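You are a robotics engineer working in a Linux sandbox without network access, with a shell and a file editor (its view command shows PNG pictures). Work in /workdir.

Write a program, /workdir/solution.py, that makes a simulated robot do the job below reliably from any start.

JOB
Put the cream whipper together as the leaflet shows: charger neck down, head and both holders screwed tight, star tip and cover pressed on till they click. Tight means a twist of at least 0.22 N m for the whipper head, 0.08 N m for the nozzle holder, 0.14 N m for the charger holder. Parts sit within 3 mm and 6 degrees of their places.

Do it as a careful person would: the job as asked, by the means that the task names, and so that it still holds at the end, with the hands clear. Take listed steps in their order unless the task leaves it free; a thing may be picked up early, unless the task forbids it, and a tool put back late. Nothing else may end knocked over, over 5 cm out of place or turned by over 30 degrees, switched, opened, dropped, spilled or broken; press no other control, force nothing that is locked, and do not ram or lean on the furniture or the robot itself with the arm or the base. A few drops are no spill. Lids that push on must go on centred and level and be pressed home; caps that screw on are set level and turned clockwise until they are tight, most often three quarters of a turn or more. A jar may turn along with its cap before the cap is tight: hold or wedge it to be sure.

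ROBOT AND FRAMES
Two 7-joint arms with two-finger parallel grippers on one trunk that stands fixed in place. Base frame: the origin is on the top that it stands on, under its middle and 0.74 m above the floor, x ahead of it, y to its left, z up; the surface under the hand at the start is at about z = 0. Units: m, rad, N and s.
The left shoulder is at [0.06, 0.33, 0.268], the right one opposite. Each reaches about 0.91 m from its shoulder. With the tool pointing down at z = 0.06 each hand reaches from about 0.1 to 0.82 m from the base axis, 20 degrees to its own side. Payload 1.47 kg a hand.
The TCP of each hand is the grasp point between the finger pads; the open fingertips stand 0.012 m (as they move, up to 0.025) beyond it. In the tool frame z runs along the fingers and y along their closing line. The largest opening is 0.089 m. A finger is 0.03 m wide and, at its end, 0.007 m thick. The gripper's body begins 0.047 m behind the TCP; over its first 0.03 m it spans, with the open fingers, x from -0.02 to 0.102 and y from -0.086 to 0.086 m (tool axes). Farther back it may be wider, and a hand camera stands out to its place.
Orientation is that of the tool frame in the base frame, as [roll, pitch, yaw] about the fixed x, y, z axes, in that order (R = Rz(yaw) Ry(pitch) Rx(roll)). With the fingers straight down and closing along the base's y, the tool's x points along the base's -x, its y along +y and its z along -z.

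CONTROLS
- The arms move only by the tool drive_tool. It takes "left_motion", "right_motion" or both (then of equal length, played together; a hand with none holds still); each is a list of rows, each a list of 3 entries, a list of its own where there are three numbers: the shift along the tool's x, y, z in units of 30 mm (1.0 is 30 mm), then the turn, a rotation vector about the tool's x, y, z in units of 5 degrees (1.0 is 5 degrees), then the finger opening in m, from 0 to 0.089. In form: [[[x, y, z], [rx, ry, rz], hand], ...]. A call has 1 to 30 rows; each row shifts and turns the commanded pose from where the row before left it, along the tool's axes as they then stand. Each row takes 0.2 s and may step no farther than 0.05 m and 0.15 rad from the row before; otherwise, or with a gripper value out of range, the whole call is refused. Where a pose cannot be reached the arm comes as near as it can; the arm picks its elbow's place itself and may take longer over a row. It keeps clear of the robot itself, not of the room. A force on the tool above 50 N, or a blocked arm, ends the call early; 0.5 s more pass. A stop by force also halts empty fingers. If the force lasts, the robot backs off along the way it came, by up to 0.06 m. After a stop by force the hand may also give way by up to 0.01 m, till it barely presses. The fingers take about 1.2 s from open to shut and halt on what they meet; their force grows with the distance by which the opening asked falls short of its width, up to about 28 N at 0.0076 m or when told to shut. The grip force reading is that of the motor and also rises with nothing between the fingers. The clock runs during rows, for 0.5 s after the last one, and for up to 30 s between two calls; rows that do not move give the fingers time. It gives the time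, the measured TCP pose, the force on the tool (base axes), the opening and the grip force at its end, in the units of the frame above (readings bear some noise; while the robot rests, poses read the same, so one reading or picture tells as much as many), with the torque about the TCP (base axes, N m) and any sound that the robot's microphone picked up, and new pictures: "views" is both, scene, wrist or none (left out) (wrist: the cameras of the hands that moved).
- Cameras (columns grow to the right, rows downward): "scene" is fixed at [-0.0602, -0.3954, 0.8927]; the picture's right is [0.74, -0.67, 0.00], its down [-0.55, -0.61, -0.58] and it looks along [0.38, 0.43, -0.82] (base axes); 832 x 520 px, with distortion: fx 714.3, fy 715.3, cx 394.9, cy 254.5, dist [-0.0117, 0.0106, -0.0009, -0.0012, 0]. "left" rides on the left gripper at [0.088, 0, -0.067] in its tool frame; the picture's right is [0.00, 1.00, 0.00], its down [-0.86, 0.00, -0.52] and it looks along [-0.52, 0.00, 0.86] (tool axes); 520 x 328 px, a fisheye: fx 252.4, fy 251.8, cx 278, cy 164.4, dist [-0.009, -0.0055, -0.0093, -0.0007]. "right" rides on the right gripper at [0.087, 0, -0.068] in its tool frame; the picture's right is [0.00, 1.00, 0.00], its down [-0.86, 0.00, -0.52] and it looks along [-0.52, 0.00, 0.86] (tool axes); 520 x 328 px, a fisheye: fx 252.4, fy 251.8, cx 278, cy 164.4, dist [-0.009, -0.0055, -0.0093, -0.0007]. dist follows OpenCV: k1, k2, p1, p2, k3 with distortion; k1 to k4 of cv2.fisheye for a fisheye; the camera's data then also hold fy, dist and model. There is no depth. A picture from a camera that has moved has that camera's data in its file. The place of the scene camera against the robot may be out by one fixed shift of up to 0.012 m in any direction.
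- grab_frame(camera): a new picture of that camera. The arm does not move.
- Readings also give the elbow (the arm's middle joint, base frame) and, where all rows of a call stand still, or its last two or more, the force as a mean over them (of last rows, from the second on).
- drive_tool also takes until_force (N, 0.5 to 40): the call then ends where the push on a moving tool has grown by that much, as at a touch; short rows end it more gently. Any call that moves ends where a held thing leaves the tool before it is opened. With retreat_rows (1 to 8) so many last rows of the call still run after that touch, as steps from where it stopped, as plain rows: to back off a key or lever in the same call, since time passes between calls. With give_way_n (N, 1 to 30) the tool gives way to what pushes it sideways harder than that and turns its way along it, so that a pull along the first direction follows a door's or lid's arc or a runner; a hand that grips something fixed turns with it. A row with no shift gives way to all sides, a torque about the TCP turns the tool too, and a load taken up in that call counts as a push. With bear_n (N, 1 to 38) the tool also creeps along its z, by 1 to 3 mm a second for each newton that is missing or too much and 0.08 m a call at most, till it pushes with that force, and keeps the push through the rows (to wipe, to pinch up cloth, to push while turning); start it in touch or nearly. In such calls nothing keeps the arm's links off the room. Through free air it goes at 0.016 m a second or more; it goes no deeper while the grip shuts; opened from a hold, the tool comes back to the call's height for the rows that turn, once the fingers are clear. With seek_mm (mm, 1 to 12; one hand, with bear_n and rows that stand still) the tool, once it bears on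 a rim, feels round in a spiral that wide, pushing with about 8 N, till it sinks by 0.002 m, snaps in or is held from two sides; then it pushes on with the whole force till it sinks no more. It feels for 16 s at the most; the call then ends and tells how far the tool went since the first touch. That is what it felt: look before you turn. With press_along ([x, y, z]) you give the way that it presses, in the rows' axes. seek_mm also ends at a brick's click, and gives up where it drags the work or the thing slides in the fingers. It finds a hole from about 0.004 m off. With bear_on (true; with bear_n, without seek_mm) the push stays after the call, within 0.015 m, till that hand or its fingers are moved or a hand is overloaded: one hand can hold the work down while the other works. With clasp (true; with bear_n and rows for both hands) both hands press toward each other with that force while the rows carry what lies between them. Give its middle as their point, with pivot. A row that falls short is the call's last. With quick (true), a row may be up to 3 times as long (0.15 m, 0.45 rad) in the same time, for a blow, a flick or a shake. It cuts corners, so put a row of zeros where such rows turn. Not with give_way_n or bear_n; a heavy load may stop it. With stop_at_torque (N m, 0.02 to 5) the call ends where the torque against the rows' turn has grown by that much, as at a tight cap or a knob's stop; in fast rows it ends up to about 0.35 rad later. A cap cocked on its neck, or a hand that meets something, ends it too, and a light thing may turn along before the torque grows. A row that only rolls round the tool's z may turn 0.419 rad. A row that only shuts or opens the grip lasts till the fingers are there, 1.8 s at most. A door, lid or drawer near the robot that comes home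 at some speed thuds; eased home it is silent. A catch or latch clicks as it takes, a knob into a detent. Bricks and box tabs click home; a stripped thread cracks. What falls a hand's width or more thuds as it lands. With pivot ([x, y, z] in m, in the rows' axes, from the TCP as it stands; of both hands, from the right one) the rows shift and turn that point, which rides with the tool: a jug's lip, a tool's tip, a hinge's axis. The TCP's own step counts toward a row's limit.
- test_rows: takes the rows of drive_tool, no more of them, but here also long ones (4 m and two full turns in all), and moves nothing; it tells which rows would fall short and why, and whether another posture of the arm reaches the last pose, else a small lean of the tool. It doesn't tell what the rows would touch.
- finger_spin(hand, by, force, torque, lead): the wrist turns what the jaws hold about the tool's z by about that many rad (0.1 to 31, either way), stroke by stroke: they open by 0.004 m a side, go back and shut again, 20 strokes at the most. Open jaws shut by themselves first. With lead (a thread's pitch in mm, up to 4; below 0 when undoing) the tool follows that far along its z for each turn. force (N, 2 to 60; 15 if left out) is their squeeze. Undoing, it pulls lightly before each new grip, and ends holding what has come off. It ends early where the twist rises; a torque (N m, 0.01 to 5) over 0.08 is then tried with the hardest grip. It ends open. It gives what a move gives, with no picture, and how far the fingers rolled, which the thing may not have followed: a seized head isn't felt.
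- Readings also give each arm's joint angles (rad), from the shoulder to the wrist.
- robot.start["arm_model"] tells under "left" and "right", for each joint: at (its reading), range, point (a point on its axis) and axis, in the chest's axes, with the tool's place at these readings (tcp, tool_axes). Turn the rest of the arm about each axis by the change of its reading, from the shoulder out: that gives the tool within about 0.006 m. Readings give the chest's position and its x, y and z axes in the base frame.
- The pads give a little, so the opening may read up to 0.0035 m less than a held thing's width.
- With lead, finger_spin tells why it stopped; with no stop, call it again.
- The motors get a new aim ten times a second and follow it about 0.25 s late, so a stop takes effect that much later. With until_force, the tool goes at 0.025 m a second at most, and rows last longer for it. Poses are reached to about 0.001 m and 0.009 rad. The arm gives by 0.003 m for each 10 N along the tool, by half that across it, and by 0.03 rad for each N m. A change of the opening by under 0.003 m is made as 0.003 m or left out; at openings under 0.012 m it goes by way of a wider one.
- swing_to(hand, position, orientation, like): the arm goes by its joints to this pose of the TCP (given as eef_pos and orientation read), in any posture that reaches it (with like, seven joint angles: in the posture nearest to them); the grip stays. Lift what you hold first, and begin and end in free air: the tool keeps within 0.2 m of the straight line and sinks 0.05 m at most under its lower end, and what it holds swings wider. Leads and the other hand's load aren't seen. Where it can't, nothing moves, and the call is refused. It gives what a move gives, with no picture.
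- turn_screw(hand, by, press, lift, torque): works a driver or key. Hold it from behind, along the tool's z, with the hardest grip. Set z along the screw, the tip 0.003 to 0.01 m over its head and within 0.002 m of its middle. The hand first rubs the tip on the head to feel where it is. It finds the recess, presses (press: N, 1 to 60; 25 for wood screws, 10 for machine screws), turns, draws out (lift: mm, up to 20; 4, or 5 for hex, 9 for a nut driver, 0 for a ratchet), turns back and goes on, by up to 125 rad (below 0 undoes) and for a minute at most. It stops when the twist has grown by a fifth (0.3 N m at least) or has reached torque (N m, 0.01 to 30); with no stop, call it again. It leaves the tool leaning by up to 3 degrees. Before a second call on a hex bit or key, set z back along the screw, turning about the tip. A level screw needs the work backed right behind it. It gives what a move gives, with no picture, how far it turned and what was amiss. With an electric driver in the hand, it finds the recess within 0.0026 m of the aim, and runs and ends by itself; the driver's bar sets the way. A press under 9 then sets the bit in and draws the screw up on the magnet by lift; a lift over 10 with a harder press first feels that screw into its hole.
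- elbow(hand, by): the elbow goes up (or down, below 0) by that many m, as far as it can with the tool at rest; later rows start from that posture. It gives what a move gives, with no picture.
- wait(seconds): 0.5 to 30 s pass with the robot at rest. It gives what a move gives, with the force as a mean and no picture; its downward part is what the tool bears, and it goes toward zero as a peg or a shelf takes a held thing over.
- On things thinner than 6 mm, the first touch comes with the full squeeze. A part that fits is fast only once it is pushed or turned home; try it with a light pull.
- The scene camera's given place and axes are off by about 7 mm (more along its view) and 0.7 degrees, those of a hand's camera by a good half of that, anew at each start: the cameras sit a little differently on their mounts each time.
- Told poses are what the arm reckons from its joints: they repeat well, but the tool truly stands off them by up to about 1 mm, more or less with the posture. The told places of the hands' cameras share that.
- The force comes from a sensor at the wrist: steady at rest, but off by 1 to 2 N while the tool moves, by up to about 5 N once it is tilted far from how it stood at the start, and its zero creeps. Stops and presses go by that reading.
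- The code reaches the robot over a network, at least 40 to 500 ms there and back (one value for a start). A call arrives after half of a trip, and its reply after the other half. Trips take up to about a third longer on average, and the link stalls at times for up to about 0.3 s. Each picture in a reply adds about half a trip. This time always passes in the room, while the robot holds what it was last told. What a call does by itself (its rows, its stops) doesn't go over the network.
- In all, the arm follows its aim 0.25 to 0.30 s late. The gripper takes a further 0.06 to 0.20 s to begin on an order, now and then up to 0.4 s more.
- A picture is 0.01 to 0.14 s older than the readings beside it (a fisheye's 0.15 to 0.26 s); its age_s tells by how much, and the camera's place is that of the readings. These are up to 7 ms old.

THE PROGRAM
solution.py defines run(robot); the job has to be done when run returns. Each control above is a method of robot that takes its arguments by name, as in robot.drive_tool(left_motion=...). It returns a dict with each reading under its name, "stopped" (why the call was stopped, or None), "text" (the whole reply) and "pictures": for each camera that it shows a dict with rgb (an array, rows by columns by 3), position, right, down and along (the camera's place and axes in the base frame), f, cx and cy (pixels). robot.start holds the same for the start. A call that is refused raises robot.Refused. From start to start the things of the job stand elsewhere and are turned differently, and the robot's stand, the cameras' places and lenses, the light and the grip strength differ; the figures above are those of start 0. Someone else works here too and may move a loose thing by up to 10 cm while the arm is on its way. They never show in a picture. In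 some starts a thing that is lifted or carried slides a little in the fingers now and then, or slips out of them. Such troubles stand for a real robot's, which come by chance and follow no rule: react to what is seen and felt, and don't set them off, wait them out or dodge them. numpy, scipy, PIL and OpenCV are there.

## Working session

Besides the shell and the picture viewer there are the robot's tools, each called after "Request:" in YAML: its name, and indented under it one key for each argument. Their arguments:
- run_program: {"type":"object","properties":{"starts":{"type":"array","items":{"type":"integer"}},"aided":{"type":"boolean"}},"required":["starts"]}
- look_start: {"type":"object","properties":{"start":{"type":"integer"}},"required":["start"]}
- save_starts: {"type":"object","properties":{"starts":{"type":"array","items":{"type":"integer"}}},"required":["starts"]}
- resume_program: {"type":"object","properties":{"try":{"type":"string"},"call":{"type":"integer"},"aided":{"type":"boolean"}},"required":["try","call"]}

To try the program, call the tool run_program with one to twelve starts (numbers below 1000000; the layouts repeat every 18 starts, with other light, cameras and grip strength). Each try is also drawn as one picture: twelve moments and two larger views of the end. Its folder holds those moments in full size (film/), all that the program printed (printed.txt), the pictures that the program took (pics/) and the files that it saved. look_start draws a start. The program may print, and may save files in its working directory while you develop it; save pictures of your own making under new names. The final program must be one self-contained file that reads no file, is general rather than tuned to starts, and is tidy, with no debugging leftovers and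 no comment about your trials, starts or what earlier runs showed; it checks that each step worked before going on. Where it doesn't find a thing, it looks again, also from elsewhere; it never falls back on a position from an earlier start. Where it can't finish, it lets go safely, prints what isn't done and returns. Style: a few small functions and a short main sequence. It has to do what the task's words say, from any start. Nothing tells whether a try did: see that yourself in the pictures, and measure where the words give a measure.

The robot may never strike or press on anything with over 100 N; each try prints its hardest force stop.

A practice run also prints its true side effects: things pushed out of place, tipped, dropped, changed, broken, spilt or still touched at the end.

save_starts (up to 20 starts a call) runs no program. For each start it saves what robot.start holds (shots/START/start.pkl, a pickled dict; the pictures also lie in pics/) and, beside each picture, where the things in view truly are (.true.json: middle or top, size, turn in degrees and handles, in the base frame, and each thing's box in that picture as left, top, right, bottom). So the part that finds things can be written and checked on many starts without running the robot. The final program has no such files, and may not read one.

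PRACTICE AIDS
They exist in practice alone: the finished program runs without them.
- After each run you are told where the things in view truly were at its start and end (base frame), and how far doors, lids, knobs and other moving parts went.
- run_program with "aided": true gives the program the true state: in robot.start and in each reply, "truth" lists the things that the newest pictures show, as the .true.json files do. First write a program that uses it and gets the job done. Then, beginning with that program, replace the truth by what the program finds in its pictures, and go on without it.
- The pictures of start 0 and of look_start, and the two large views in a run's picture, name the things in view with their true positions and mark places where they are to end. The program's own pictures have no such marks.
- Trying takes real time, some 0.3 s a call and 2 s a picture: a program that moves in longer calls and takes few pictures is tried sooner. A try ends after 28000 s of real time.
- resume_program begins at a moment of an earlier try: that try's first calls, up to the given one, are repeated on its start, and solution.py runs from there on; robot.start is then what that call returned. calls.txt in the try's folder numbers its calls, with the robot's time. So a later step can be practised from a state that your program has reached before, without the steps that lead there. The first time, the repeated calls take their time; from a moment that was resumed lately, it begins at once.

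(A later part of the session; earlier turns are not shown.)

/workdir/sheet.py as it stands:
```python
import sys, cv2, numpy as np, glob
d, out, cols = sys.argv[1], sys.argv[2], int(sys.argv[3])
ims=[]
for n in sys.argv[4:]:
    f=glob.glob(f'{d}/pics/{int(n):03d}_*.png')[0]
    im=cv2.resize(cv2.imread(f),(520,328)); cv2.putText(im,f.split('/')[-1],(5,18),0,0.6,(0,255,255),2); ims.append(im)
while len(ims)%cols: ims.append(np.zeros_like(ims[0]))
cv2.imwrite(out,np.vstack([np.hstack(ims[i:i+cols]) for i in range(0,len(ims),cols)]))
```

View /workdir/runs/092_start3019/film.png

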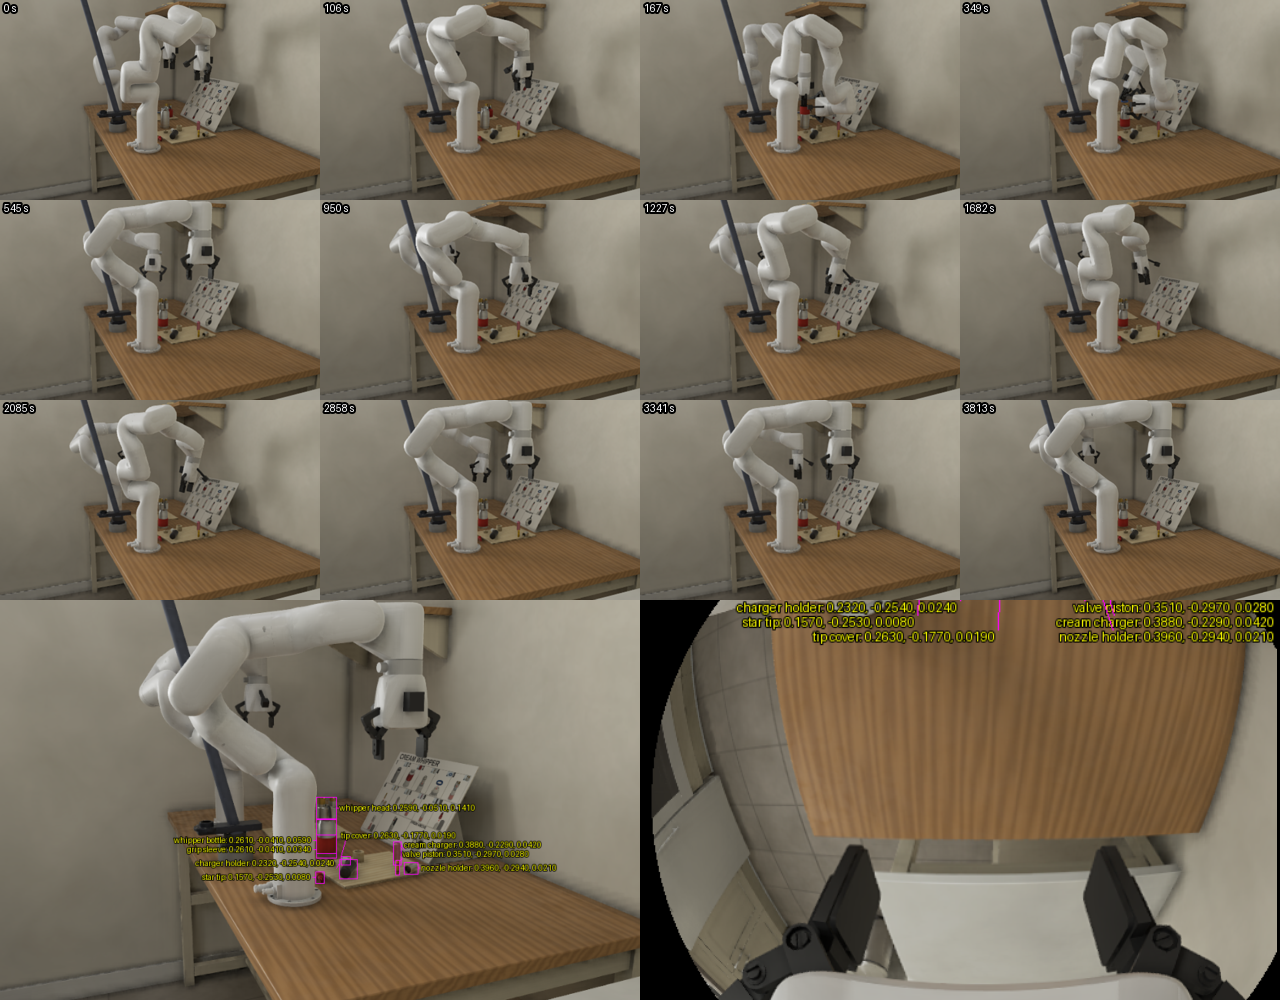

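View /workdir/runs/092_start3022/film.png

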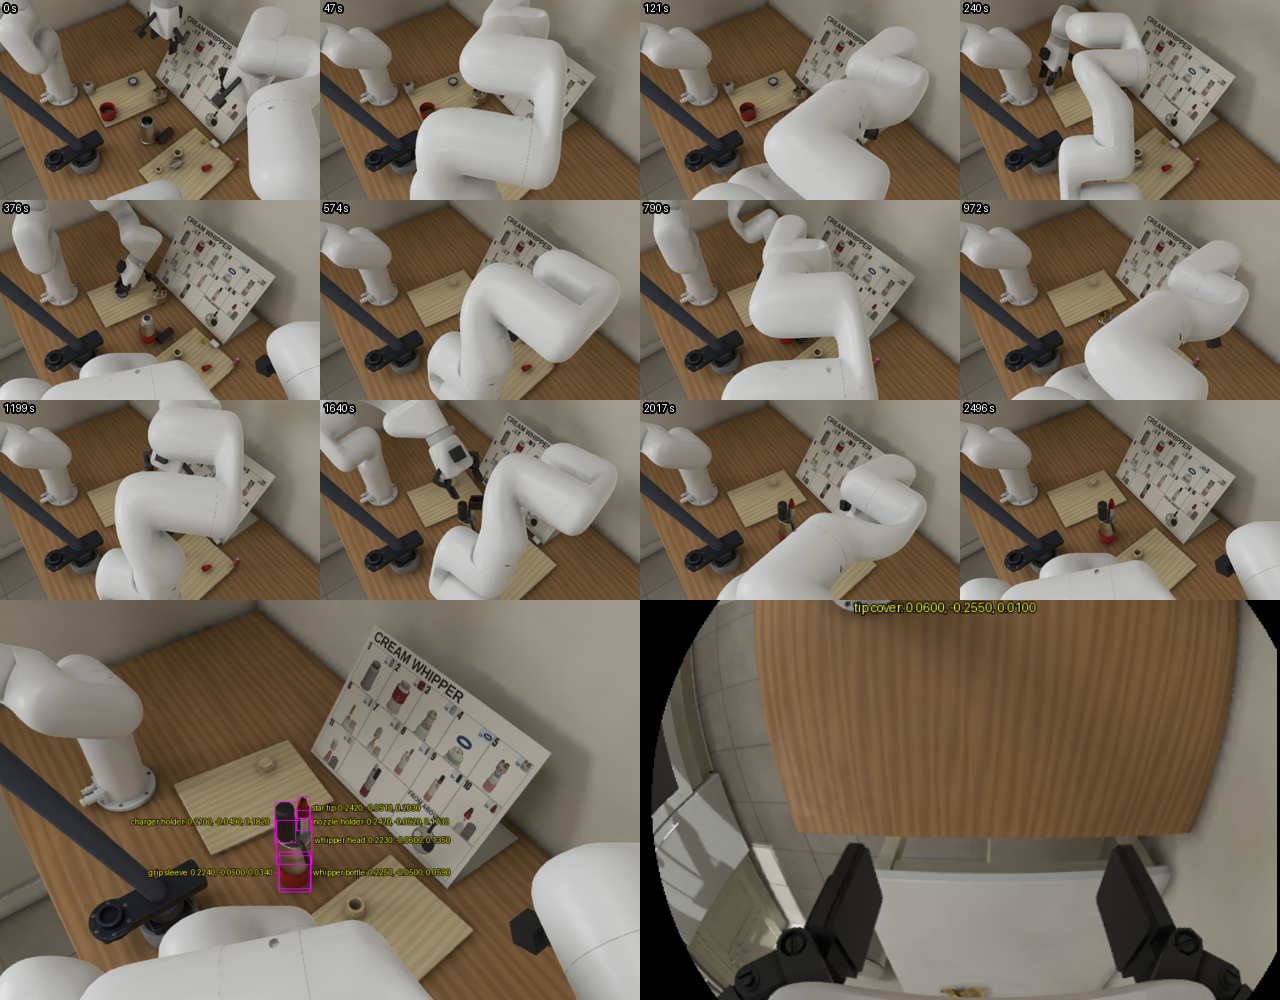

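Request:
save_starts:
  starts: [3013,3014,3015,3016,3017,3018,3019,3020,3021,3022,3023,3024]

```text
shots/3013: start.pkl, pics/000_scene.true.json, pics/000_right.true.json, pics/000_left.true.json
shots/3014: start.pkl, pics/000_scene.true.json, pics/000_right.true.json, pics/000_left.true.json
shots/3015: start.pkl, pics/000_scene.true.json, pics/000_right.true.json, pics/000_left.true.json
shots/3016: start.pkl, pics/000_scene.true.json, pics/000_right.true.json, pics/000_left.true.json
shots/3017: start.pkl, pics/000_scene.true.json, pics/000_right.true.json, pics/000_left.true.json
shots/3018: start.pkl, pics/000_scene.true.json, pics/000_right.true.json, pics/000_left.true.json
shots/3019: start.pkl, pics/000_scene.true.json, pics/000_right.true.json, pics/000_left.true.json
shots/3020: start.pkl, pics/000_scene.true.json, pics/000_right.true.json, pics/000_left.true.json
shots/3021: start.pkl, pics/000_scene.true.json, pics/000_right.true.json, pics/000_left.true.json
shots/3022: start.pkl, pics/000_scene.true.json, pics/000_right.true.json, pics/000_left.true.json
shots/3023: start.pkl, pics/000_scene.true.json, pics/000_right.true.json, pics/000_left.true.json
shots/3024: start.pkl, pics/000_scene.true.json, pics/000_right.true.json, pics/000_left.true.json
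```

```bash
cd /workdir; python sheet.py runs/092_start3019 v/a.png 3 343 345 348 350 355 357 366 369 373
```

```text
(no output)
```

View /workdir/v/a.png

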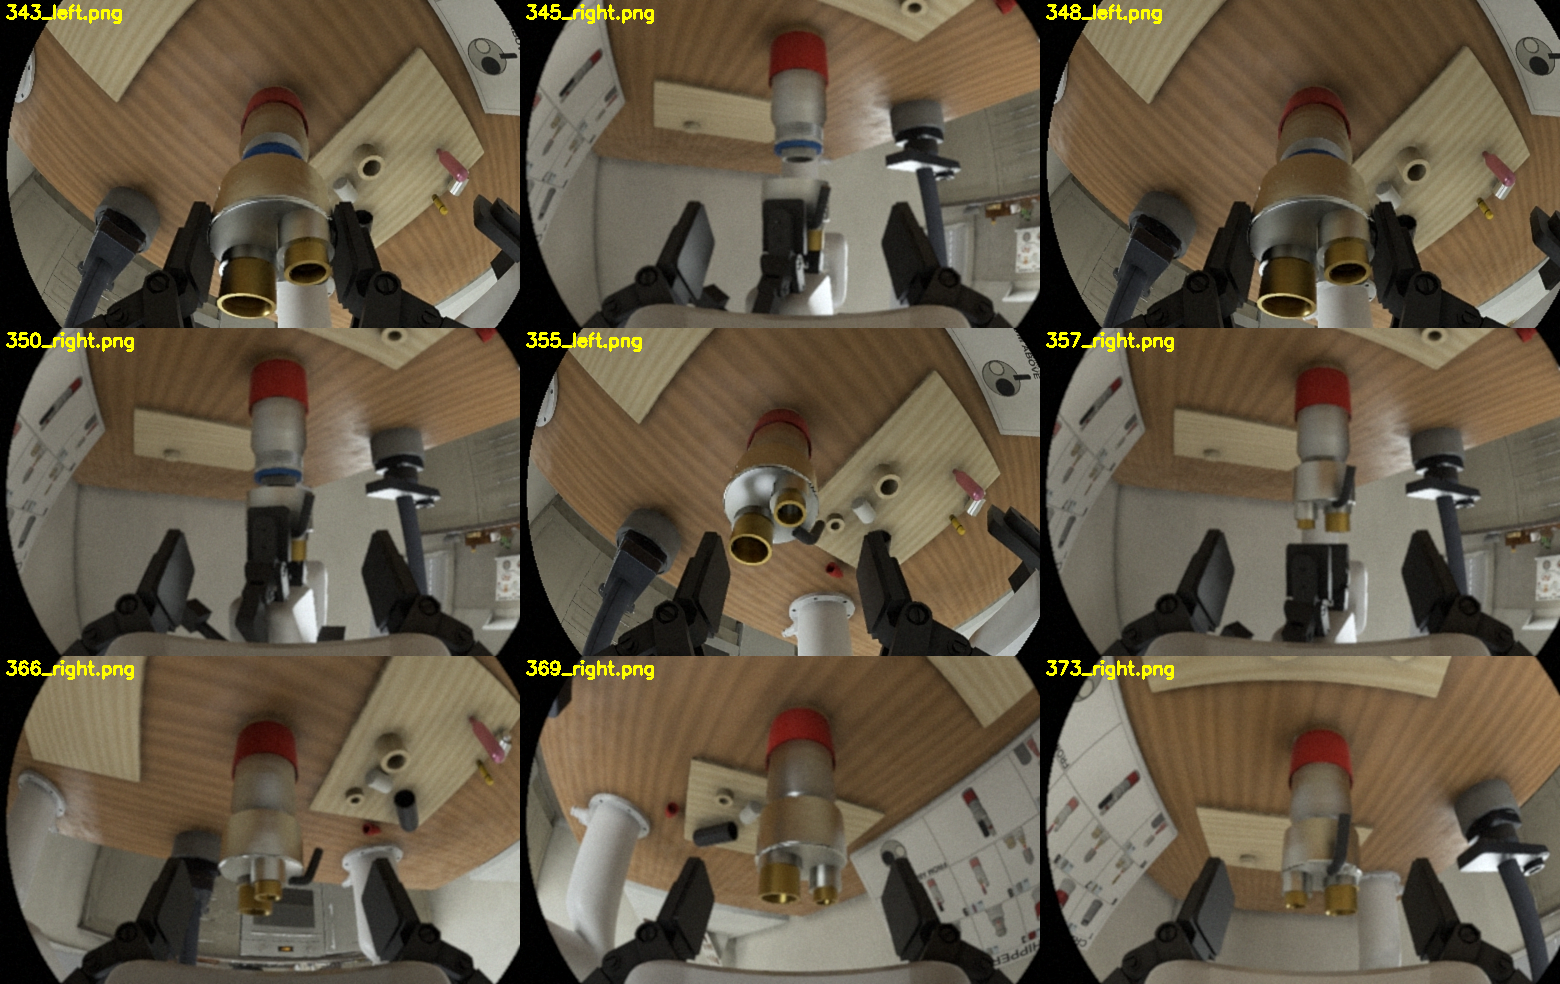

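```bash
cd /workdir; ls; cat offl.py; wc -l src/*.py
```

```text
__pycache__
armdef.py
build.sh
cal0.py
cam0.pkl
col.pkl
col.py
covfeat.py
covset.pkl
covset.py
crop.py
data.py
dev.py
devrun.py
ends.py
ex1.py
ex2.py
exp.py
exp_rel.py
exp_slv.py
exp_tip.py
fake.py
found.pkl
furn.pkl
geo.py
gl.py
gt.pkl
gt.py
gt0.pkl
kin.py
lg.sh
lib0.py
o1.txt
o2.txt
o51.txt
offl.py
pics
plan_test.py
probe1.py
prof.json
prof.py
rec.py
runs
sheet.py
shots
slv.py
solution.py
src
src_ctx10
src_ctx11
src_ctx12
src_ctx4
src_ctx5
src_ctx6
src_ctx7
src_ctx8
src_ctx9
start0
stub.py
sub.py
survey_exp.py
t1.py
t10.py
t11.py
t12.py
t13.py
t14.py
t15.py
t16.py
t17.py
t18.py
t19.py
t2.py
t20.py
t21.py
t22.py
t23.py
t24.py
t25.py
t3.py
t30.py
t31.py
t32.py
t33.py
t34.py
t35.py
t4.py
t40.py
t41.py
t42.py
t43.py
t5.py
t50.py
t51.py
t52.py
t53.py
t54.py
t6.py
t7.py
t8.py
t9.py
t_lean.py
tipexp.py
v
whip.py
whip_v1.py
whip_v2.py
whip_v3.py
xcell.py
import os
for k in('OMP_NUM_THREADS','OPENBLAS_NUM_THREADS','MKL_NUM_THREADS'): os.environ[k]='1'
import pickle,sys,warnings,glob,json
warnings.simplefilter('ignore')
sys.path.insert(0,'/workdir')
import whip as W
from whip import *
np.set_printoptions(precision=1,suppress=True,linewidth=200)
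def view_of(f,cell,opening=89):
    j=json.load(open(f[:-4]+'.json'));j={k:np.array(v) if isinstance(v,list) else v for k,v in j.items()}
    j['rgb']=cv2.imread(f)[...,::-1].copy();arm=cell.arms['right' in os.path.basename(f)]
    tool=told_pose(j)@inv(arm.camera.told)
    return View(j,arm.camera,gripper(opening).at(tool),gripper(89).at(arm.other.home))
def pics(run): return sorted((int(os.path.basename(f).split('_')[0]),f) for f in glob.glob(run+'/pics/*.png') if 'scene' not in f and not os.path.basename(f).startswith('000'))
class R:
    def __init__(s,start): s.start=pickle.load(open(f'shots/{start}/start.pkl','rb'))
def first(run,start):
    f=f'{run}/first.pkl'
    if os.path.exists(f): return pickle.load(open(f,'rb'))
    cell=Cell(R(start));views=[view_of(f,cell) for n,f in pics(run)[:16]]
    cell.furniture=find_furniture(views)
    for name in [n for n in COLOURS if n in PARTS]:
        s,p=search(views,cell.model(name),cell.scene(name));note(cell,name,s,p,SEEN-0.05);print(name,round(s,2),p.centre*1e3,p.axis)
    cell.robot=None;cell.state={k:v for k,v in cell.state.items() if k!='pictures'}
    pickle.dump(cell,open(f'{run}/first.pkl','wb'));return cell
def V(run,cell,*ns): P=dict(pics(run));return [view_of(P[n],cell) for n in ns]
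  231 src/a_geometry.py
   77 src/b_shapes.py
  190 src/c_vision.py
  209 src/cc_search.py
  291 src/d_arms.py
  173 src/e_tracking.py
  312 src/f_handling.py
  423 src/g_steps.py
 1906 total
```

```bash
cd /workdir; cat src/e_tracking.py src/g_steps.py
```

```text
# ---------------------------------------------------------------- keeping track of things

SEEN = 0.3
PATIENCE = 4500
# Where a hand looks from in a survey: x, outward y and height of the tool in m, and its yaw and tilt in degrees.
SURVEY = [(0.36, 0.06, 0.26, 0, 0), (0.36, 0.24, 0.26, 10, -20), (0.34, 0.2, 0.24, 80, 0), (0.36, 0.36, 0.26, 100, -25),
          (0.33, 0.26, 0.26, 160, 0), (0.36, 0.06, 0.26, 190, -15), (0.24, 0.14, 0.26, 270, 10), (0.34, 0.32, 0.26, 290, 0)]


class Cell:
    """The robot and what is known of the things about it. `seats` holds the parts that are on the whipper, in its frame."""

    def __init__(self, robot):
        self.robot, self.state, self.clicked, self.free_thread = robot, robot.start, False, 0
        self.room, self.furniture = [TABLE, TRUNK, WALLS.at(mm(430, -120)), UNSEEN], []
        self.parts, self.seats = {}, {}
        self.arms = [Arm(self, side) for side in ("left", "right")]

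    @property
    def things(self):
        return [*self.furniture, *self.parts.values()]

    @property
    def whipper(self):
        return self.parts["bottle"]

    @property
    def loaded_arm(self):
        return next((arm for arm in self.arms if arm.load), None)

    def attempts(self, count):
        """Numbers for so many attempts at something; just two once the job has gone on for very long."""
        return itertools.takewhile(lambda number: number < 2 or self.state["time"] < PATIENCE, range(count))

    def piece(self, name):
        return PARTS[name].at(self.whipper.pose @ self.seats[name])

    def model(self, name):
        if name != "bottle" or not self.seats:
            return PARTS[name]
        return Thing("whipper", BOTTLE.solids + [(solid, seat @ at) for piece, seat in self.seats.items()
                                                 for solid, at in PARTS[piece].solids])

    def mount(self, name, seat):
        """Count the part as a piece of the whipper, or no longer so if there is no seat."""
        self.parts.pop(name, None)
        self.seats = {piece: pose for piece, pose in {**self.seats, name: seat}.items() if pose is not None}
        self.parts["bottle"] = self.model("bottle").at(self.whipper.pose)

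    def face(self, pose):
        """Give the whipper the heading of that pose of its head."""
        self.whipper.pose = frame(self.whipper.pose[:3, 3], axes_from(Z, pose[:3, 0]))

    def scene(self, name):
        return Scene(self.furniture, [part for other, part in self.parts.items() if other != name])

    def nearest_arm(self, point):
        return min(self.arms, key=lambda arm: norm(arm.points[0] - point) + 9 * bool(arm.load))

    def park(self):
        for arm in sorted(self.arms, key=lambda arm: -arm.pose[2, 3]):
            arm.park()


def survey(cell, again=False):
    """Look over the whole table and find what is missing; from other places when it is done again."""
    views = []
    for arm in cell.arms:
        if not arm.load:
            arm.other.park()
            arm.rise()
            arm.grip(OPEN)
            for x, y, z, yaw, tilt in SURVEY + again * RNG.uniform(-1, 1, (len(SURVEY), 5)) * [0.03, 0.05, 0.02, 30, 8]:
                axes = turn(arm.outward * rad(yaw) * Z) @ turn(-rad(tilt) * Y) @ DOWN
                with contextlib.suppress(Trouble):
                    arm.go(frame([(x, arm.outward * y, z + up) for up in (0, 0.05, 0.1)], axes), np.arange(3))
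                    views.append(arm.look())
    if not cell.furniture:
        cell.furniture = find_furniture(views)
        front = cell.furniture[2].pose
        cell.room = [TABLE, TRUNK, WALLS.at(frame(front[:3, 3] * [1, 1, 0], axes_from(Z, front[:3, 0])))]
    for name in [name for name in COLOURS if name in PARTS]:
        if name in cell.parts:
            follow(cell, views, name)
        elif name not in {*cell.seats, *[arm.load.name for arm in cell.arms if arm.load]}:
            note(cell, name, *search(views, cell.model(name), cell.scene(name)), SEEN - 0.05)


def note(cell, name, score, part, least=SEEN):
    if score > least:
        cell.parts[name] = settled(part, cell.scene(name)) if name == "bottle" else part


def follow(cell, views, name):
    """Keep track of a part that the pictures show in passing. It may have moved, and could then be taken for another one."""
    part, scene = cell.parts[name], cell.scene(name)
    if len(nearest_views(views, part)) > 1:
        result = refined(views, part, scene)
        note(cell, name, *(result if result[0] > SEEN - 0.08 else search(views, part, scene)), SEEN + 0.1)


def apart(angles, other):
    return np.abs((angles - other + np.pi) % (2 * np.pi) - np.pi)


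def bearing(vector):
    return np.arctan2(vector[..., 1], vector[..., 0])


def look_round(cell, part):
    """Close pictures of a part from three sides; a lying one is seen from both its ends."""
    target = part.centre + 0.04 * Z * (part.name == "whipper")
    arm, height = cell.nearest_arm(target), rad(58 if target[2] < 0.08 else 34)
    arm.other.park()
    arm.rise()
    arm.grip(OPEN)
    goals, choices = arm.viewpoints(target, rad(np.arange(0, 360, 20)), height + rad([0, 12, -12]), [0.19, 0.23], [0], [0, 0.3])
    costs = 2 * np.abs(choices[:, 1] - height) + 8 * choices[:, 2] + 0.5 * choices[:, 4]
    costs += 20 * np.maximum(CRUISE + 0.015 - goals[:, 2, 3], 0) + 0.8 * np.abs(np.cross(heading(choices[:, 0]), part.axis)[:, 2])
    views = []
    for _ in range(3):
        chosen = arm.go(goals, costs)
        costs = costs + np.maximum(rad(100) - apart(choices[:, 0], choices[chosen, 0]), 0)
        views.append(arm.look())
    return views


def review(cell, views, name):
    """Fit a part and its neighbours to close pictures of it. What has moved is sought; the part is lost if it is not found."""
    target = cell.parts.pop(name)
    note(cell, name, *best_fit(views, [target], cell.scene(name)))
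    for other in COLOURS:
        if other == name and name not in cell.parts:
            note(cell, name, *search(views, target, cell.scene(name)))
        elif other != name and other in cell.parts and norm((cell.parts[other].centre - target.centre)[:2]) < 0.15:
            follow(cell, views, other)


def locate(cell, name):
    """Make sure where a part is, looking for it all over the table if need be. Returns close pictures of it."""
    for _ in cell.attempts(4):
        if name not in cell.parts:
            survey(cell, again=True)
        if part := cell.parts.get(name):
            review(cell, views := look_round(cell, part), name)
            if name in cell.parts and norm(cell.parts[name].centre - part.centre) < 0.025:
                return views
    raise Trouble(f"the {name} is not to be found")


def watch(arm, target):
    """Bring the other hand's camera to where it sees the target and the load from another side than this hand's does."""
    own = bearing((arm.pose @ arm.camera.mount)[:3, 3] - target)
    goals, choices = arm.other.viewpoints(target, own + rad(np.r_[-150:-44:15, 45:151:15]), rad([12, 24, 36]), [0.15, 0.18, 0.22],
                                          rad([0, 90, -90, 180]), [-0.3, 0, 0.15])
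    eyes = (goals @ arm.other.camera.mount)[:, :3, 3]
    ray = target + (eyes - target)[:, None] * np.linspace(0.12, 0.9, 25)[:, None]
    blocked = np.maximum(6 * MM - clearance(ray, [arm.hand, *arm.cell.things]), 0)
    load = place(arm.carried[0].pose, arm.load.surface[::len(arm.load.surface) // 20])[:, None]
    covered = clearance(load + (eyes[:, None, None] - load) * np.linspace(0.02, 0.3, 10)[:, None], [arm.hand], MM) < 0
    costs = 0.6 * np.abs(apart(choices[:, 0], own) - rad(100)) + np.abs(choices[:, 1] - rad(20)) + 10 * choices[:, 2]
    costs += 0.5 * np.abs(choices[:, 4]) + 0.3 * apart(choices[:, 0], bearing(arm.other.points[0] - target))
    arm.other.grip(OPEN)
    arm.other.go(goals, costs + 200 * blocked + covered.mean(1), 0.022)


def sight(cell, views, thing, others=()):
    """Set a thing's place right, just before a hand goes for it."""
    others = [other for other in (*cell.things, *others) if other is not thing]
    if fit(views, {thing: NUDGE}, others, reaches=(8, 4, 2))[0] < SEEN - 0.08:
        raise Trouble(f"the {thing.name} is not where it was")


# ---------------------------------------------------------------- the steps

# In the whipper's frame, in mm: the part's axis, the height where it is let go and that of its seat.
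# Then the twist that makes it tight, whether it clicks home, the opening of the fingers that press it,
# and the tilt that the pressing or screwing sets right.
Step = collections.namedtuple("Step", "name x rest seat twist clicks opening tilt", defaults=(0, False, 0, 0.21))
STEPS = [Step("sleeve", 0, 88, 11.7, opening=53.5),
         Step("measuring tube", 0, 82.6, 82.6),
         Step("gasket", 0, 132, 120, opening=36, tilt=0.42),
         Step("head", 0, 113, 107, twist=0.22, tilt=0.31),
         Step("piston", NOZZLE_PORT, 140, 140),
         Step("nozzle holder", NOZZLE_PORT, 160, 154, twist=0.08, tilt=0.31),
         Step("charger", CHARGER_PORT, 140, 140),
         Step("charger holder", CHARGER_PORT, 153, 147, twist=0.14, tilt=0.31),
         Step("star tip", NOZZLE_PORT, 190.4, 184, clicks=True, tilt=0.16),
         Step("cover", NOZZLE_PORT, 197.5, 196, clicks=True)]
# How parts may come to rest askew: above the height where they are let go, in mm, and their tilt.
ASKEW = {"sleeve": [], "measuring tube": [], "head": [], "gasket": [(-6, 0.28)], "star tip": [(2, 0.17), (2, 0.4), (1, 0.6)]}
FREE_THREAD = rad(870)


def proud(cell, step):
    """By how many mm the part stands above its seat."""
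    return cell.seats[step.name][2, 3] / MM - step.seat


def inspect(cell, step, views):
    """See whether the part sits on the whipper, and how high. If it is askew it counts as loose, if unseen as lost."""
    believed = cell.parts.get(step.name)
    cell.mount(step.name, None)
    whipper, slack = cell.whipper, FREE * [0.2, 0.2, 0.3, 0.15, 0.15, 0.3]
    poses = [mm(step.x, 0, z) for z in np.arange(step.seat, step.rest + 9, 4)]
    poses += [mm(step.x, 0, step.rest + lift, turn(tilt * side)) for side in heading(rad(np.arange(0, 360, 45)))
              for lift, tilt in ASKEW.get(step.name, [(2, 0.17)])]
    starts = [PARTS[step.name].at(whipper.pose @ pose) for pose in poses] + [believed] * bool(believed)
    part = best_of([(fit(views, {part: slack}, cell.things, reaches=(5, 3, 2))[0] + 0.6 * part.axis[2], part) for part in starts])[1]
    score = fit(views, {part: slack, whipper: LEVEL * 0.2}, cell.furniture, reaches=(3, 2), drift=0.3 * MM)[0]
    if step.name == "head" and score > SEEN:
        cell.face(part.pose)
    (x, y, z), tilt = (inv(whipper.pose) @ part.pose)[:3, 3] / MM, norm(part.axis[:2])
    if score > SEEN + 0.02 and np.hypot(x - step.x, y) < 4 and step.seat - 3 < z < step.rest + 5 and tilt < step.tilt:
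        cell.mount(step.name, mm(step.x, 0, z + (step.name == "gasket") * 19 * tilt))
    else:
        note(cell, step.name, score, part)


def check(cell, step, views):
    inspect(cell, step, views)
    if step.name not in cell.seats:
        raise Trouble(f"the {step.name} does not sit right")


def register(arm, views):
    """Set the other hand's picture right by this hand's fingers, which it shows, and find the whipper in both pictures."""
    side, fingers = views[1], Thing("fingers", arm.hand.solids[:8:4], arm.pose)
    fit([side], {fingers: 0 * FREE}, [*arm.carried, arm.cell.whipper], reaches=(8, 4, 2), drift=2 * MM)
    ray = unit(arm.carried[0].centre - side.eye)
    side.offset -= ray * (side.offset @ ray)
    sight(arm.cell, views, arm.cell.whipper, arm.carried)


def gauge(arm, views):
    """Set right how far the whipper is from the other hand's camera, which only this hand's picture tells."""
    def fitted(along):
        shift, pair = along * MM * unit((whipper.centre - views[1].eye) * [1, 1, 0]), [copy.copy(view) for view in views]
        thing, pair[1].offset = whipper.at(shifted(whipper.pose, shift)), views[1].offset + shift
        fit(pair, {thing: NUDGE}, arm.carried, reaches=(3, 2), drift=[0.1 * MM, 0.5 * MM])
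        own, side = [(matches([view], thing, arm.carried) - 0.2).sum() for view in pair]
        return own + 0.5 * side - 0.05 * along ** 2, thing.pose, pair[1].offset

    whipper = arm.cell.whipper
    _, whipper.pose, views[1].offset = best_of(map(fitted, range(-6, 7, 2)))


def find_in_hand(arm, views):
    """The load where the pictures show it. It counts as sitting the way it was grasped, unless it has clearly slid or turned."""
    def fitted(part, slack):
        fit(views, {part: slack}, arm.cell.things, reaches=(4, 2), axes=axes)
        return (matches(views, part, arm.cell.things) - 0.2).sum(), part

    axes, grip = axes_from(Z, arm.pose[:3, 1]), place(arm.pose, 0.015 * Z[None])[0]
    firm, slid = FREE * ([[0.3, 0.3, 0.3, 0.15, 0.1, 0.3]] * 2 if arm.load.name in SQUAT else
                         [[0.05, 0.07, 0.1, 0.005, 0.005, 0], [0.05, 0.2, 0.2, 0.15, 0.005, 0]])
    grasped, closing = fitted(arm.load.at(arm.pose @ arm.grasped), firm), axes[:, 0]
    best = best_of([grasped, fitted(arm.carried[0], slid)])
    for _ in range(4):
        part = best[1]
        slides = [*np.outer([3, 6, 10], [*part.axis * MM, 0, 0, 0]), *np.outer([0.1, 0.2, 0.35], [0, 0, 0, *closing]),
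                  *np.outer([3, 6], [*np.cross(closing, part.axis) * MM, 0, 0, 0])]
        other = best_of([fitted(part.at(twisted(part.pose, sign * slide, grip)), slid) for slide in slides for sign in (1, -1)])
        if other[0] < 1.05 * best[0] + 1:
            break
        best = other
    part = best[1] if best[0] > 1.2 * grasped[0] + 4 else grasped[1]
    loose = {part: firm, arm.cell.whipper: NUDGE}
    if min(fit(views, loose, arm.cell.furniture, reaches=(3, 2), drift=[0.3 * MM, 0.5 * MM], axes=axes)) < SEEN - 0.12:
        raise Trouble(f"the {arm.load.name} is not made out over the whipper")
    return part


def line_up(arm, step, height):
    """Bring the load upright over its place, with its lower end at that height. Returns the other camera's offset."""
    cell, offset = arm.cell, 0
    for tries in range(7):
        views = [arm.look(), arm.other.look(offset)]
        if not arm.holding:
            raise Trouble(f"the {step.name} slipped out of the fingers")
        if not tries:
            register(arm, views)
        gauge(arm, views)
        part, offset = find_in_hand(arm, views), views[1].offset
        arm.load = part.at(inv(arm.pose) @ part.pose)
        error = (cell.whipper.pose @ mm(step.x, 0, height))[:3, 3] - part.pose[:3, 3]
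        if norm(error[:2]) < (0.5 + 0.15 * tries) * MM and abs(error[2]) < 3 * MM and part.axis[2] > np.cos(rad(1 + 0.4 * tries)):
            return offset
        goal = twisted(arm.pose, np.r_[error, np.cross(part.axis, Z)] * (1 if tries < 2 else 0.6), part.pose[:3, 3])
        if clearance(place(goal, arm.hand.surface), arm.obstacles()) < 0:
            break
        arm.line(goal)
    raise Trouble(f"the {step.name} cannot be lined up")


def lower(arm, step):
    """Lower the load into its place, dabbing round about if it may have landed on a rim. Returns whether it went down."""
    def above():
        return (arm.carried[0].pose[2, 3] - arm.cell.whipper.pose[2, 3]) / MM - step.rest

    def dab(aside):
        if depths:
            arm.line(shifted(arm.pose, max(max(depths) + 1.5 - above(), 2.5) * MM * Z))
            arm.line(shifted(start, aside * MM + (arm.pose - start)[2, 3] * Z))
        for _ in range(2):
            arm.line(shifted(arm.pose, -(above() + 2) * MM * Z), step=1.5 * MM, until_force=3)
            if above() < 4.5:
                break
        return above()

    start, depths = arm.pose, []
    asides = [0 * Z, *1.4 * heading(rad([0, 180, 90, 270])), *2.6 * heading(rad([45, 225, 135, 315, 0, 180, 90, 270]))]
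    for aside in asides:
        depths.append(dab(aside))
        usual = sorted(depths)[len(depths) // 2]
        if min(depths) < (1.3 if step.name in ("nozzle holder", "star tip") else 4.5) or min(depths) < min(usual - 1.5, 4.5):
            break
    return min(depths) < 4.5 and (depths[-1] < min(depths) + 0.7 or dab(asides[np.argmin(depths)]) < 4.5)


def push(arm, most, enough):
    """Push straight down, giving way to side forces, till `enough` says so or the force is the most allowed; then ease off."""
    def nudge(down):
        arm.drive([((force * [0.1, 0.1, 0] - down * Z) * MM @ arm.pose[:3, :3], 0 * Z)])
        return arm.reading("ft_force") - free

    free, force = arm.reading("ft_force"), 0 * Z
    for _ in range(60):
        if max(force[2], norm(force) - 5) < most and not enough(force[2]):
            force = nudge(1.5)
    for _ in range(8):
        if force[2] > 2:
            force = nudge(-0.2 * force[2] - 0.2)


def awkwardness(cell):
    """For each heading of the head, how hard it is for the arm near the star tip to come at the nozzle from its free side."""
    arm = min(cell.arms, key=lambda arm: norm(arm.points[0] - cell.parts.get("star tip", cell.whipper).centre))
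    tools = cell.whipper.pose @ SPINS @ mm(NOZZLE_PORT, 0, 200, turn(-rad(70) * Y) @ DOWN)
    strain = np.min([arm.reach(tools @ roll, [*cell.room, *cell.things])[1] for roll in SPINS[::12]], 0)
    return ndimage.uniform_filter1d(np.minimum(strain, 5), 5, mode="wrap")


def put_on(cell, step):
    """Fetch the part, line it up over its place, lower it and let go."""
    if step.name in cell.seats:
        return
    costs = awkwardness(cell) if step.name == "head" else 0
    arm = cell.loaded_arm or fetch(cell, step.name, cell.whipper.pose @ mm(step.x, 0, step.rest) @ SPINS)
    below = norm(cell.whipper.surface[:, :2] - [step.x * MM, 0], axis=1) < arm.load.solids[0][0].radius + 4 * MM
    hover = cell.whipper.surface[below, 2].max() / MM + 7
    tools = cell.whipper.pose @ mm(step.x, 0, step.rest) @ SPINS @ inv(arm.load.pose)
    room = room_for(tools, arm.reading("opening") / MM, 7, cell.things, 3 * MM)
    arm.other.park()
    arm.go(shifted(tools, (hover + 15 - step.rest) * MM * Z), costs + np.where(room >= room.max() - MM, 0, np.inf), 3 * MM, tools)
    watch(arm, (cell.whipper.pose @ mm(step.x, 0, hover))[:3, 3])
    for _ in range(2):
        offset = line_up(arm, step, hover)
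        if lower(arm, step):
            break
        arm.line(shifted(arm.pose, ((hover + 5) * MM - arm.carried[0].pose[2, 3]) * Z), step=0.008)
    else:
        arm.chances = 1
        raise Trouble(f"the {step.name} does not go down into its place")
    if step.name == "head":
        cell.face(arm.carried[0].pose)
    if step.clicks:
        # The star tip springs off again unless it is pushed well on.
        push(arm, 25 if step.name == "star tip" else 15, lambda force: cell.clicked)
    if step.name == "gasket":
        arm.line(shifted(arm.pose, MM * Z))  # the inner finger must not rest on the tube's rim as it opens
    release(arm)
    check(cell, step, [arm.look(), arm.other.look(offset)])


def roomy(arm, tools):
    """Which of the tool poses leave the fingers as much room about the whipper as any."""
    room = room_for(tools, arm.opening / MM, 0, [arm.cell.whipper, arm.other.hand], 7 * MM)
    return room >= room.max() - 0.5 * MM


def come_over(arm, step, height, opening):
    """Bring the hand, pointing down, over the part. Returns the tool pose with the fingertips at that height on the part."""
    cell, holds = arm.cell, SPINS @ frame((height + fingertip(opening)) * Z, DOWN)
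    tools = cell.piece(step.name).pose @ holds
    arm.rise()
    arm.grip(opening)
    above = shifted(tools, (cell.whipper.surface[:, 2].max() + 0.012 - cell.seats[step.name][2, 3] - height) * Z)
    costs = np.abs(arm.roll(arm.reach(above, arm.obstacles())[0]) + WRIST - np.pi / 2)
    chosen = arm.go(above, np.where(roomy(arm, tools), costs, np.inf), 4 * MM, tools)
    sight(cell, [arm.look()], cell.whipper)
    return cell.piece(step.name).pose @ holds[chosen]


def press_home(cell, step):
    """Press the part down with the fingertips if it has not gone home by itself."""
    if proud(cell, step) < 2.5 and (cell.clicked or not step.clicks):
        return
    cell.park()
    arm, top = cell.nearest_arm(cell.whipper.centre), PARTS[step.name].solids[0][0].height
    descend(arm, come_over(arm, step, top + 4 * MM, step.opening * MM), step.name)
    home = cell.whipper.pose[2, 3] + (step.seat + 1.5) * MM + top + fingertip(step.opening * MM)
    push(arm, 37, lambda force: cell.clicked if step.clicks else force > 10 and arm.pose[2, 3] < home)
    arm.rise()
    check(cell, step, look_round(cell, cell.piece(step.name)))
    if proud(cell, step) > 2.5 or step.clicks and not cell.clicked:
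        raise Trouble(f"the {step.name} has not gone home")


@contextlib.contextmanager
def bottle_held(cell):
    """One hand holds the bottle from the side, between sleeve and shoulder. Gives the other arm."""
    holds = mm(0, 0, 82, turn(rad(np.arange(0, 360, 5))[:, None] * Z) @ turn(rad(90.5) * Y) @ DOWN) @ frame(-0.015 * Z)
    things, back = [*cell.room, *cell.things], frame(-0.06 * Z)
    tools = cell.whipper.pose @ holds
    room = np.min([clearance(place(tools @ frame(-way * Z), gripper(70).surface), things) for way in (0, 0.03, 0.06)], 0)
    above, costs = frame(cell.whipper.pose[:3, 3] + 0.17 * Z, DOWN)[None], []
    for arm in cell.arms:
        worker = arm.other.body(arm.other.reach(above, things)[0][0])
        postures, strain = arm.reach(tools @ back, things, tools)
        gap = clearance(arm.links(postures)[:, 8:31], [worker], 0.16)
        costs.append(np.where((room > 5 * MM) & (gap > 0.07), strain + 30 * (0.16 - gap), np.inf))
    side = np.min(costs, 1).argmin()
    arm = cell.arms[side]
    cell.park()
    arm.grip(0.07)
    hold = holds[arm.go(tools @ back, costs[side], 4 * MM, tools)]
    sight(cell, [arm.look()], cell.whipper)
    tool = cell.whipper.pose @ hold
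    try:
        arm.line(tool @ back)
        descend(arm, tool, "bottle")
        arm.grip(0.044)
        if not arm.holding:
            raise Trouble("the fingers did not close on the bottle")
        yield arm.other
    except Trouble:
        arm.barred.append(arm.posture)
        raise
    finally:
        arm.grip(0.07)
        arm.line(tool @ back)


def rolls(angle, most):
    """Rows that turn the tool about its axis, starting and ending gently."""
    rows = np.arange(int(abs(angle) / most) + 4)
    shares = np.minimum(np.minimum(rows, rows[::-1]) + 1, 4)
    return [(0 * Z, angle * share / shares.sum() * Z) for share in shares]


def creep(arm, tight, zero):
    """Turn on in small steps while the twist stays up. Returns whether it has got well beyond `tight`."""
    twists = []
    while arm.roll(arm.posture) < WRIST + 0.3 and len(twists) < 25 and (len(twists) < 5 or np.mean(twists[-3:]) > 0.075):
        arm.drive([(0 * Z, rad(1) * Z)] * 2)
        twists.append(arm.reading("ft_torque")[2] - zero)
        if len(twists) > 1 and np.mean(twists[-3:]) > tight * (1.7 if len(twists) < 16 else 1.35):
            return True
    return False


def wind_on(arm, tight, zero):
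    """Turn the grip clockwise as far as the wrist goes, briskly only while the thread's end is far. Returns whether it is tight."""
    cell = arm.cell
    for _ in range(6):
        way = WRIST - arm.roll(arm.posture)
        if way < 0.2:
            break
        brisk = cell.free_thread > 0.4
        way = min(way, cell.free_thread if brisk else 2.2)
        cell.free_thread -= way
        if (arm.drive(rolls(way, 0.3 if brisk else rad(5)), bear_n=3, stop_at_torque=0.1 + 0.05 * brisk)
                or arm.reading("ft_torque")[2] - zero > 0.09):
            cell.free_thread = 0
            if creep(arm, tight, zero):
                return True
    return False


def stroke(arm, step):
    """Grip the part, turn it on and let go. Returns whether it is tight."""
    cell, zero, before, opening = arm.cell, arm.reading("ft_torque")[2], arm.pose, arm.opening
    try:
        arm.grip(0)
        if not arm.holding:
            raise Trouble(f"the {step.name} is not between the fingers")
        return wind_on(arm, step.twist, zero)
    finally:
        part = arm.pose @ inv(before) @ cell.piece(step.name).pose
        cell.mount(step.name, mm(step.x, 0, max((part[2, 3] - cell.whipper.pose[2, 3]) / MM, step.seat)))
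        if step.name == "head":
            cell.face(part)
        arm.grip(opening)


def wind_back(arm, step):
    """Turn the open hand back as far as there is room for the fingers, lifting them over the head's lever."""
    angles = np.arange(-WRIST - arm.roll(arm.posture), 0.2, rad(10))
    tools = arm.pose @ frame(axes=turn(angles[:, None] * Z))
    chosen, lift = roomy(arm, tools).argmax(), [(-0.028 * Z, 0 * Z), (0 * Z, 0 * Z)] * (step.name == "head")
    arm.drive(lift + rolls(angles[chosen], 0.4))
    if lift:
        descend(arm, tools[chosen], step.name)


def screw_tight(cell, step):
    """Screw the part down, stroke by stroke, while the other hand holds the bottle. A first grip sets it upright."""
    width, _, _, top = bands(step.name)[0]
    with bottle_held(cell) as arm:
        descend(arm, come_over(arm, step, top - 0.01, width + 0.018), step.name)
        arm.grip(0)
        arm.grip(width + 0.018)
        for _ in range(8):
            wind_back(arm, step)
            if tight := stroke(arm, step):
                break
        arm.rise()
    cell.park()
    check(cell, step, look_round(cell, cell.piece(step.name)))
    if not tight or proud(cell, step) > 2.5:
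        raise Trouble(f"the {step.name} is not screwed home")


def take_stock(cell, step):
    """After trouble: get the hands clear, and see where the whipper is and whether the part is on it."""
    for arm in cell.arms:
        if not arm.holding:
            arm.load = None
        arm.rise()
    cell.park()
    views = locate(cell, "bottle")
    if arm := cell.loaded_arm:
        arm.chances -= 1
        if arm.chances < 1:
            put_down(arm)
    elif step.name not in cell.parts or cell.parts[step.name].pose[2, 3] > 0.08:
        inspect(cell, step, views)


def fit_part(cell, step):
    """Do one step of the leaflet, trying again if it goes wrong."""
    cell.clicked, cell.free_thread = False, FREE_THREAD
    for arm in cell.arms:
        arm.barred = []
    for tries in cell.attempts(8):
        try:
            if tries:
                take_stock(cell, step)
            put_on(cell, step)
            (screw_tight if step.twist else press_home)(cell, step)
            return cell.mount(step.name, mm(step.x, 0, step.seat))
        except Trouble as trouble:
            print(f"Trouble with the {step.name}: {trouble}.")
    raise Trouble(f"the {step.name} could not be fitted")


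def get_bearings(cell):
    """Find the furniture and the parts, and have a close look at the bottle."""
    for tries in range(3):
        with contextlib.suppress(Trouble):
            survey(cell, again=tries > 0)
            return locate(cell, "bottle")
    raise Trouble("the work place is not made out")


def clear_hands(cell):
    for arm in cell.arms:
        with contextlib.suppress(Trouble):
            if arm.load and arm.holding:
                put_down(arm)
    for arm in [*sorted(cell.arms, key=lambda arm: -arm.pose[2, 3])] * 2:
        with contextlib.suppress(Trouble):
            arm.park()


def last_look(cell):
    """See that the work on the other parts has left the sleeve, which nothing locks, in its place."""
    clear_hands(cell)
    check(cell, STEPS[0], look_round(cell, cell.piece("cover")))


def run(robot):
    cell, left_to_do = Cell(robot), list(STEPS)
    try:
        get_bearings(cell)
        while left_to_do:
            fit_part(cell, left_to_do[0])
            left_to_do.pop(0)
        last_look(cell)
        print("The whipper is put together.")
    except Trouble as trouble:
        print(f"Stopped, since {trouble}. Still to be fitted: {', '.join(step.name for step in left_to_do) or 'nothing else'}.")
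    clear_hands(cell)
```

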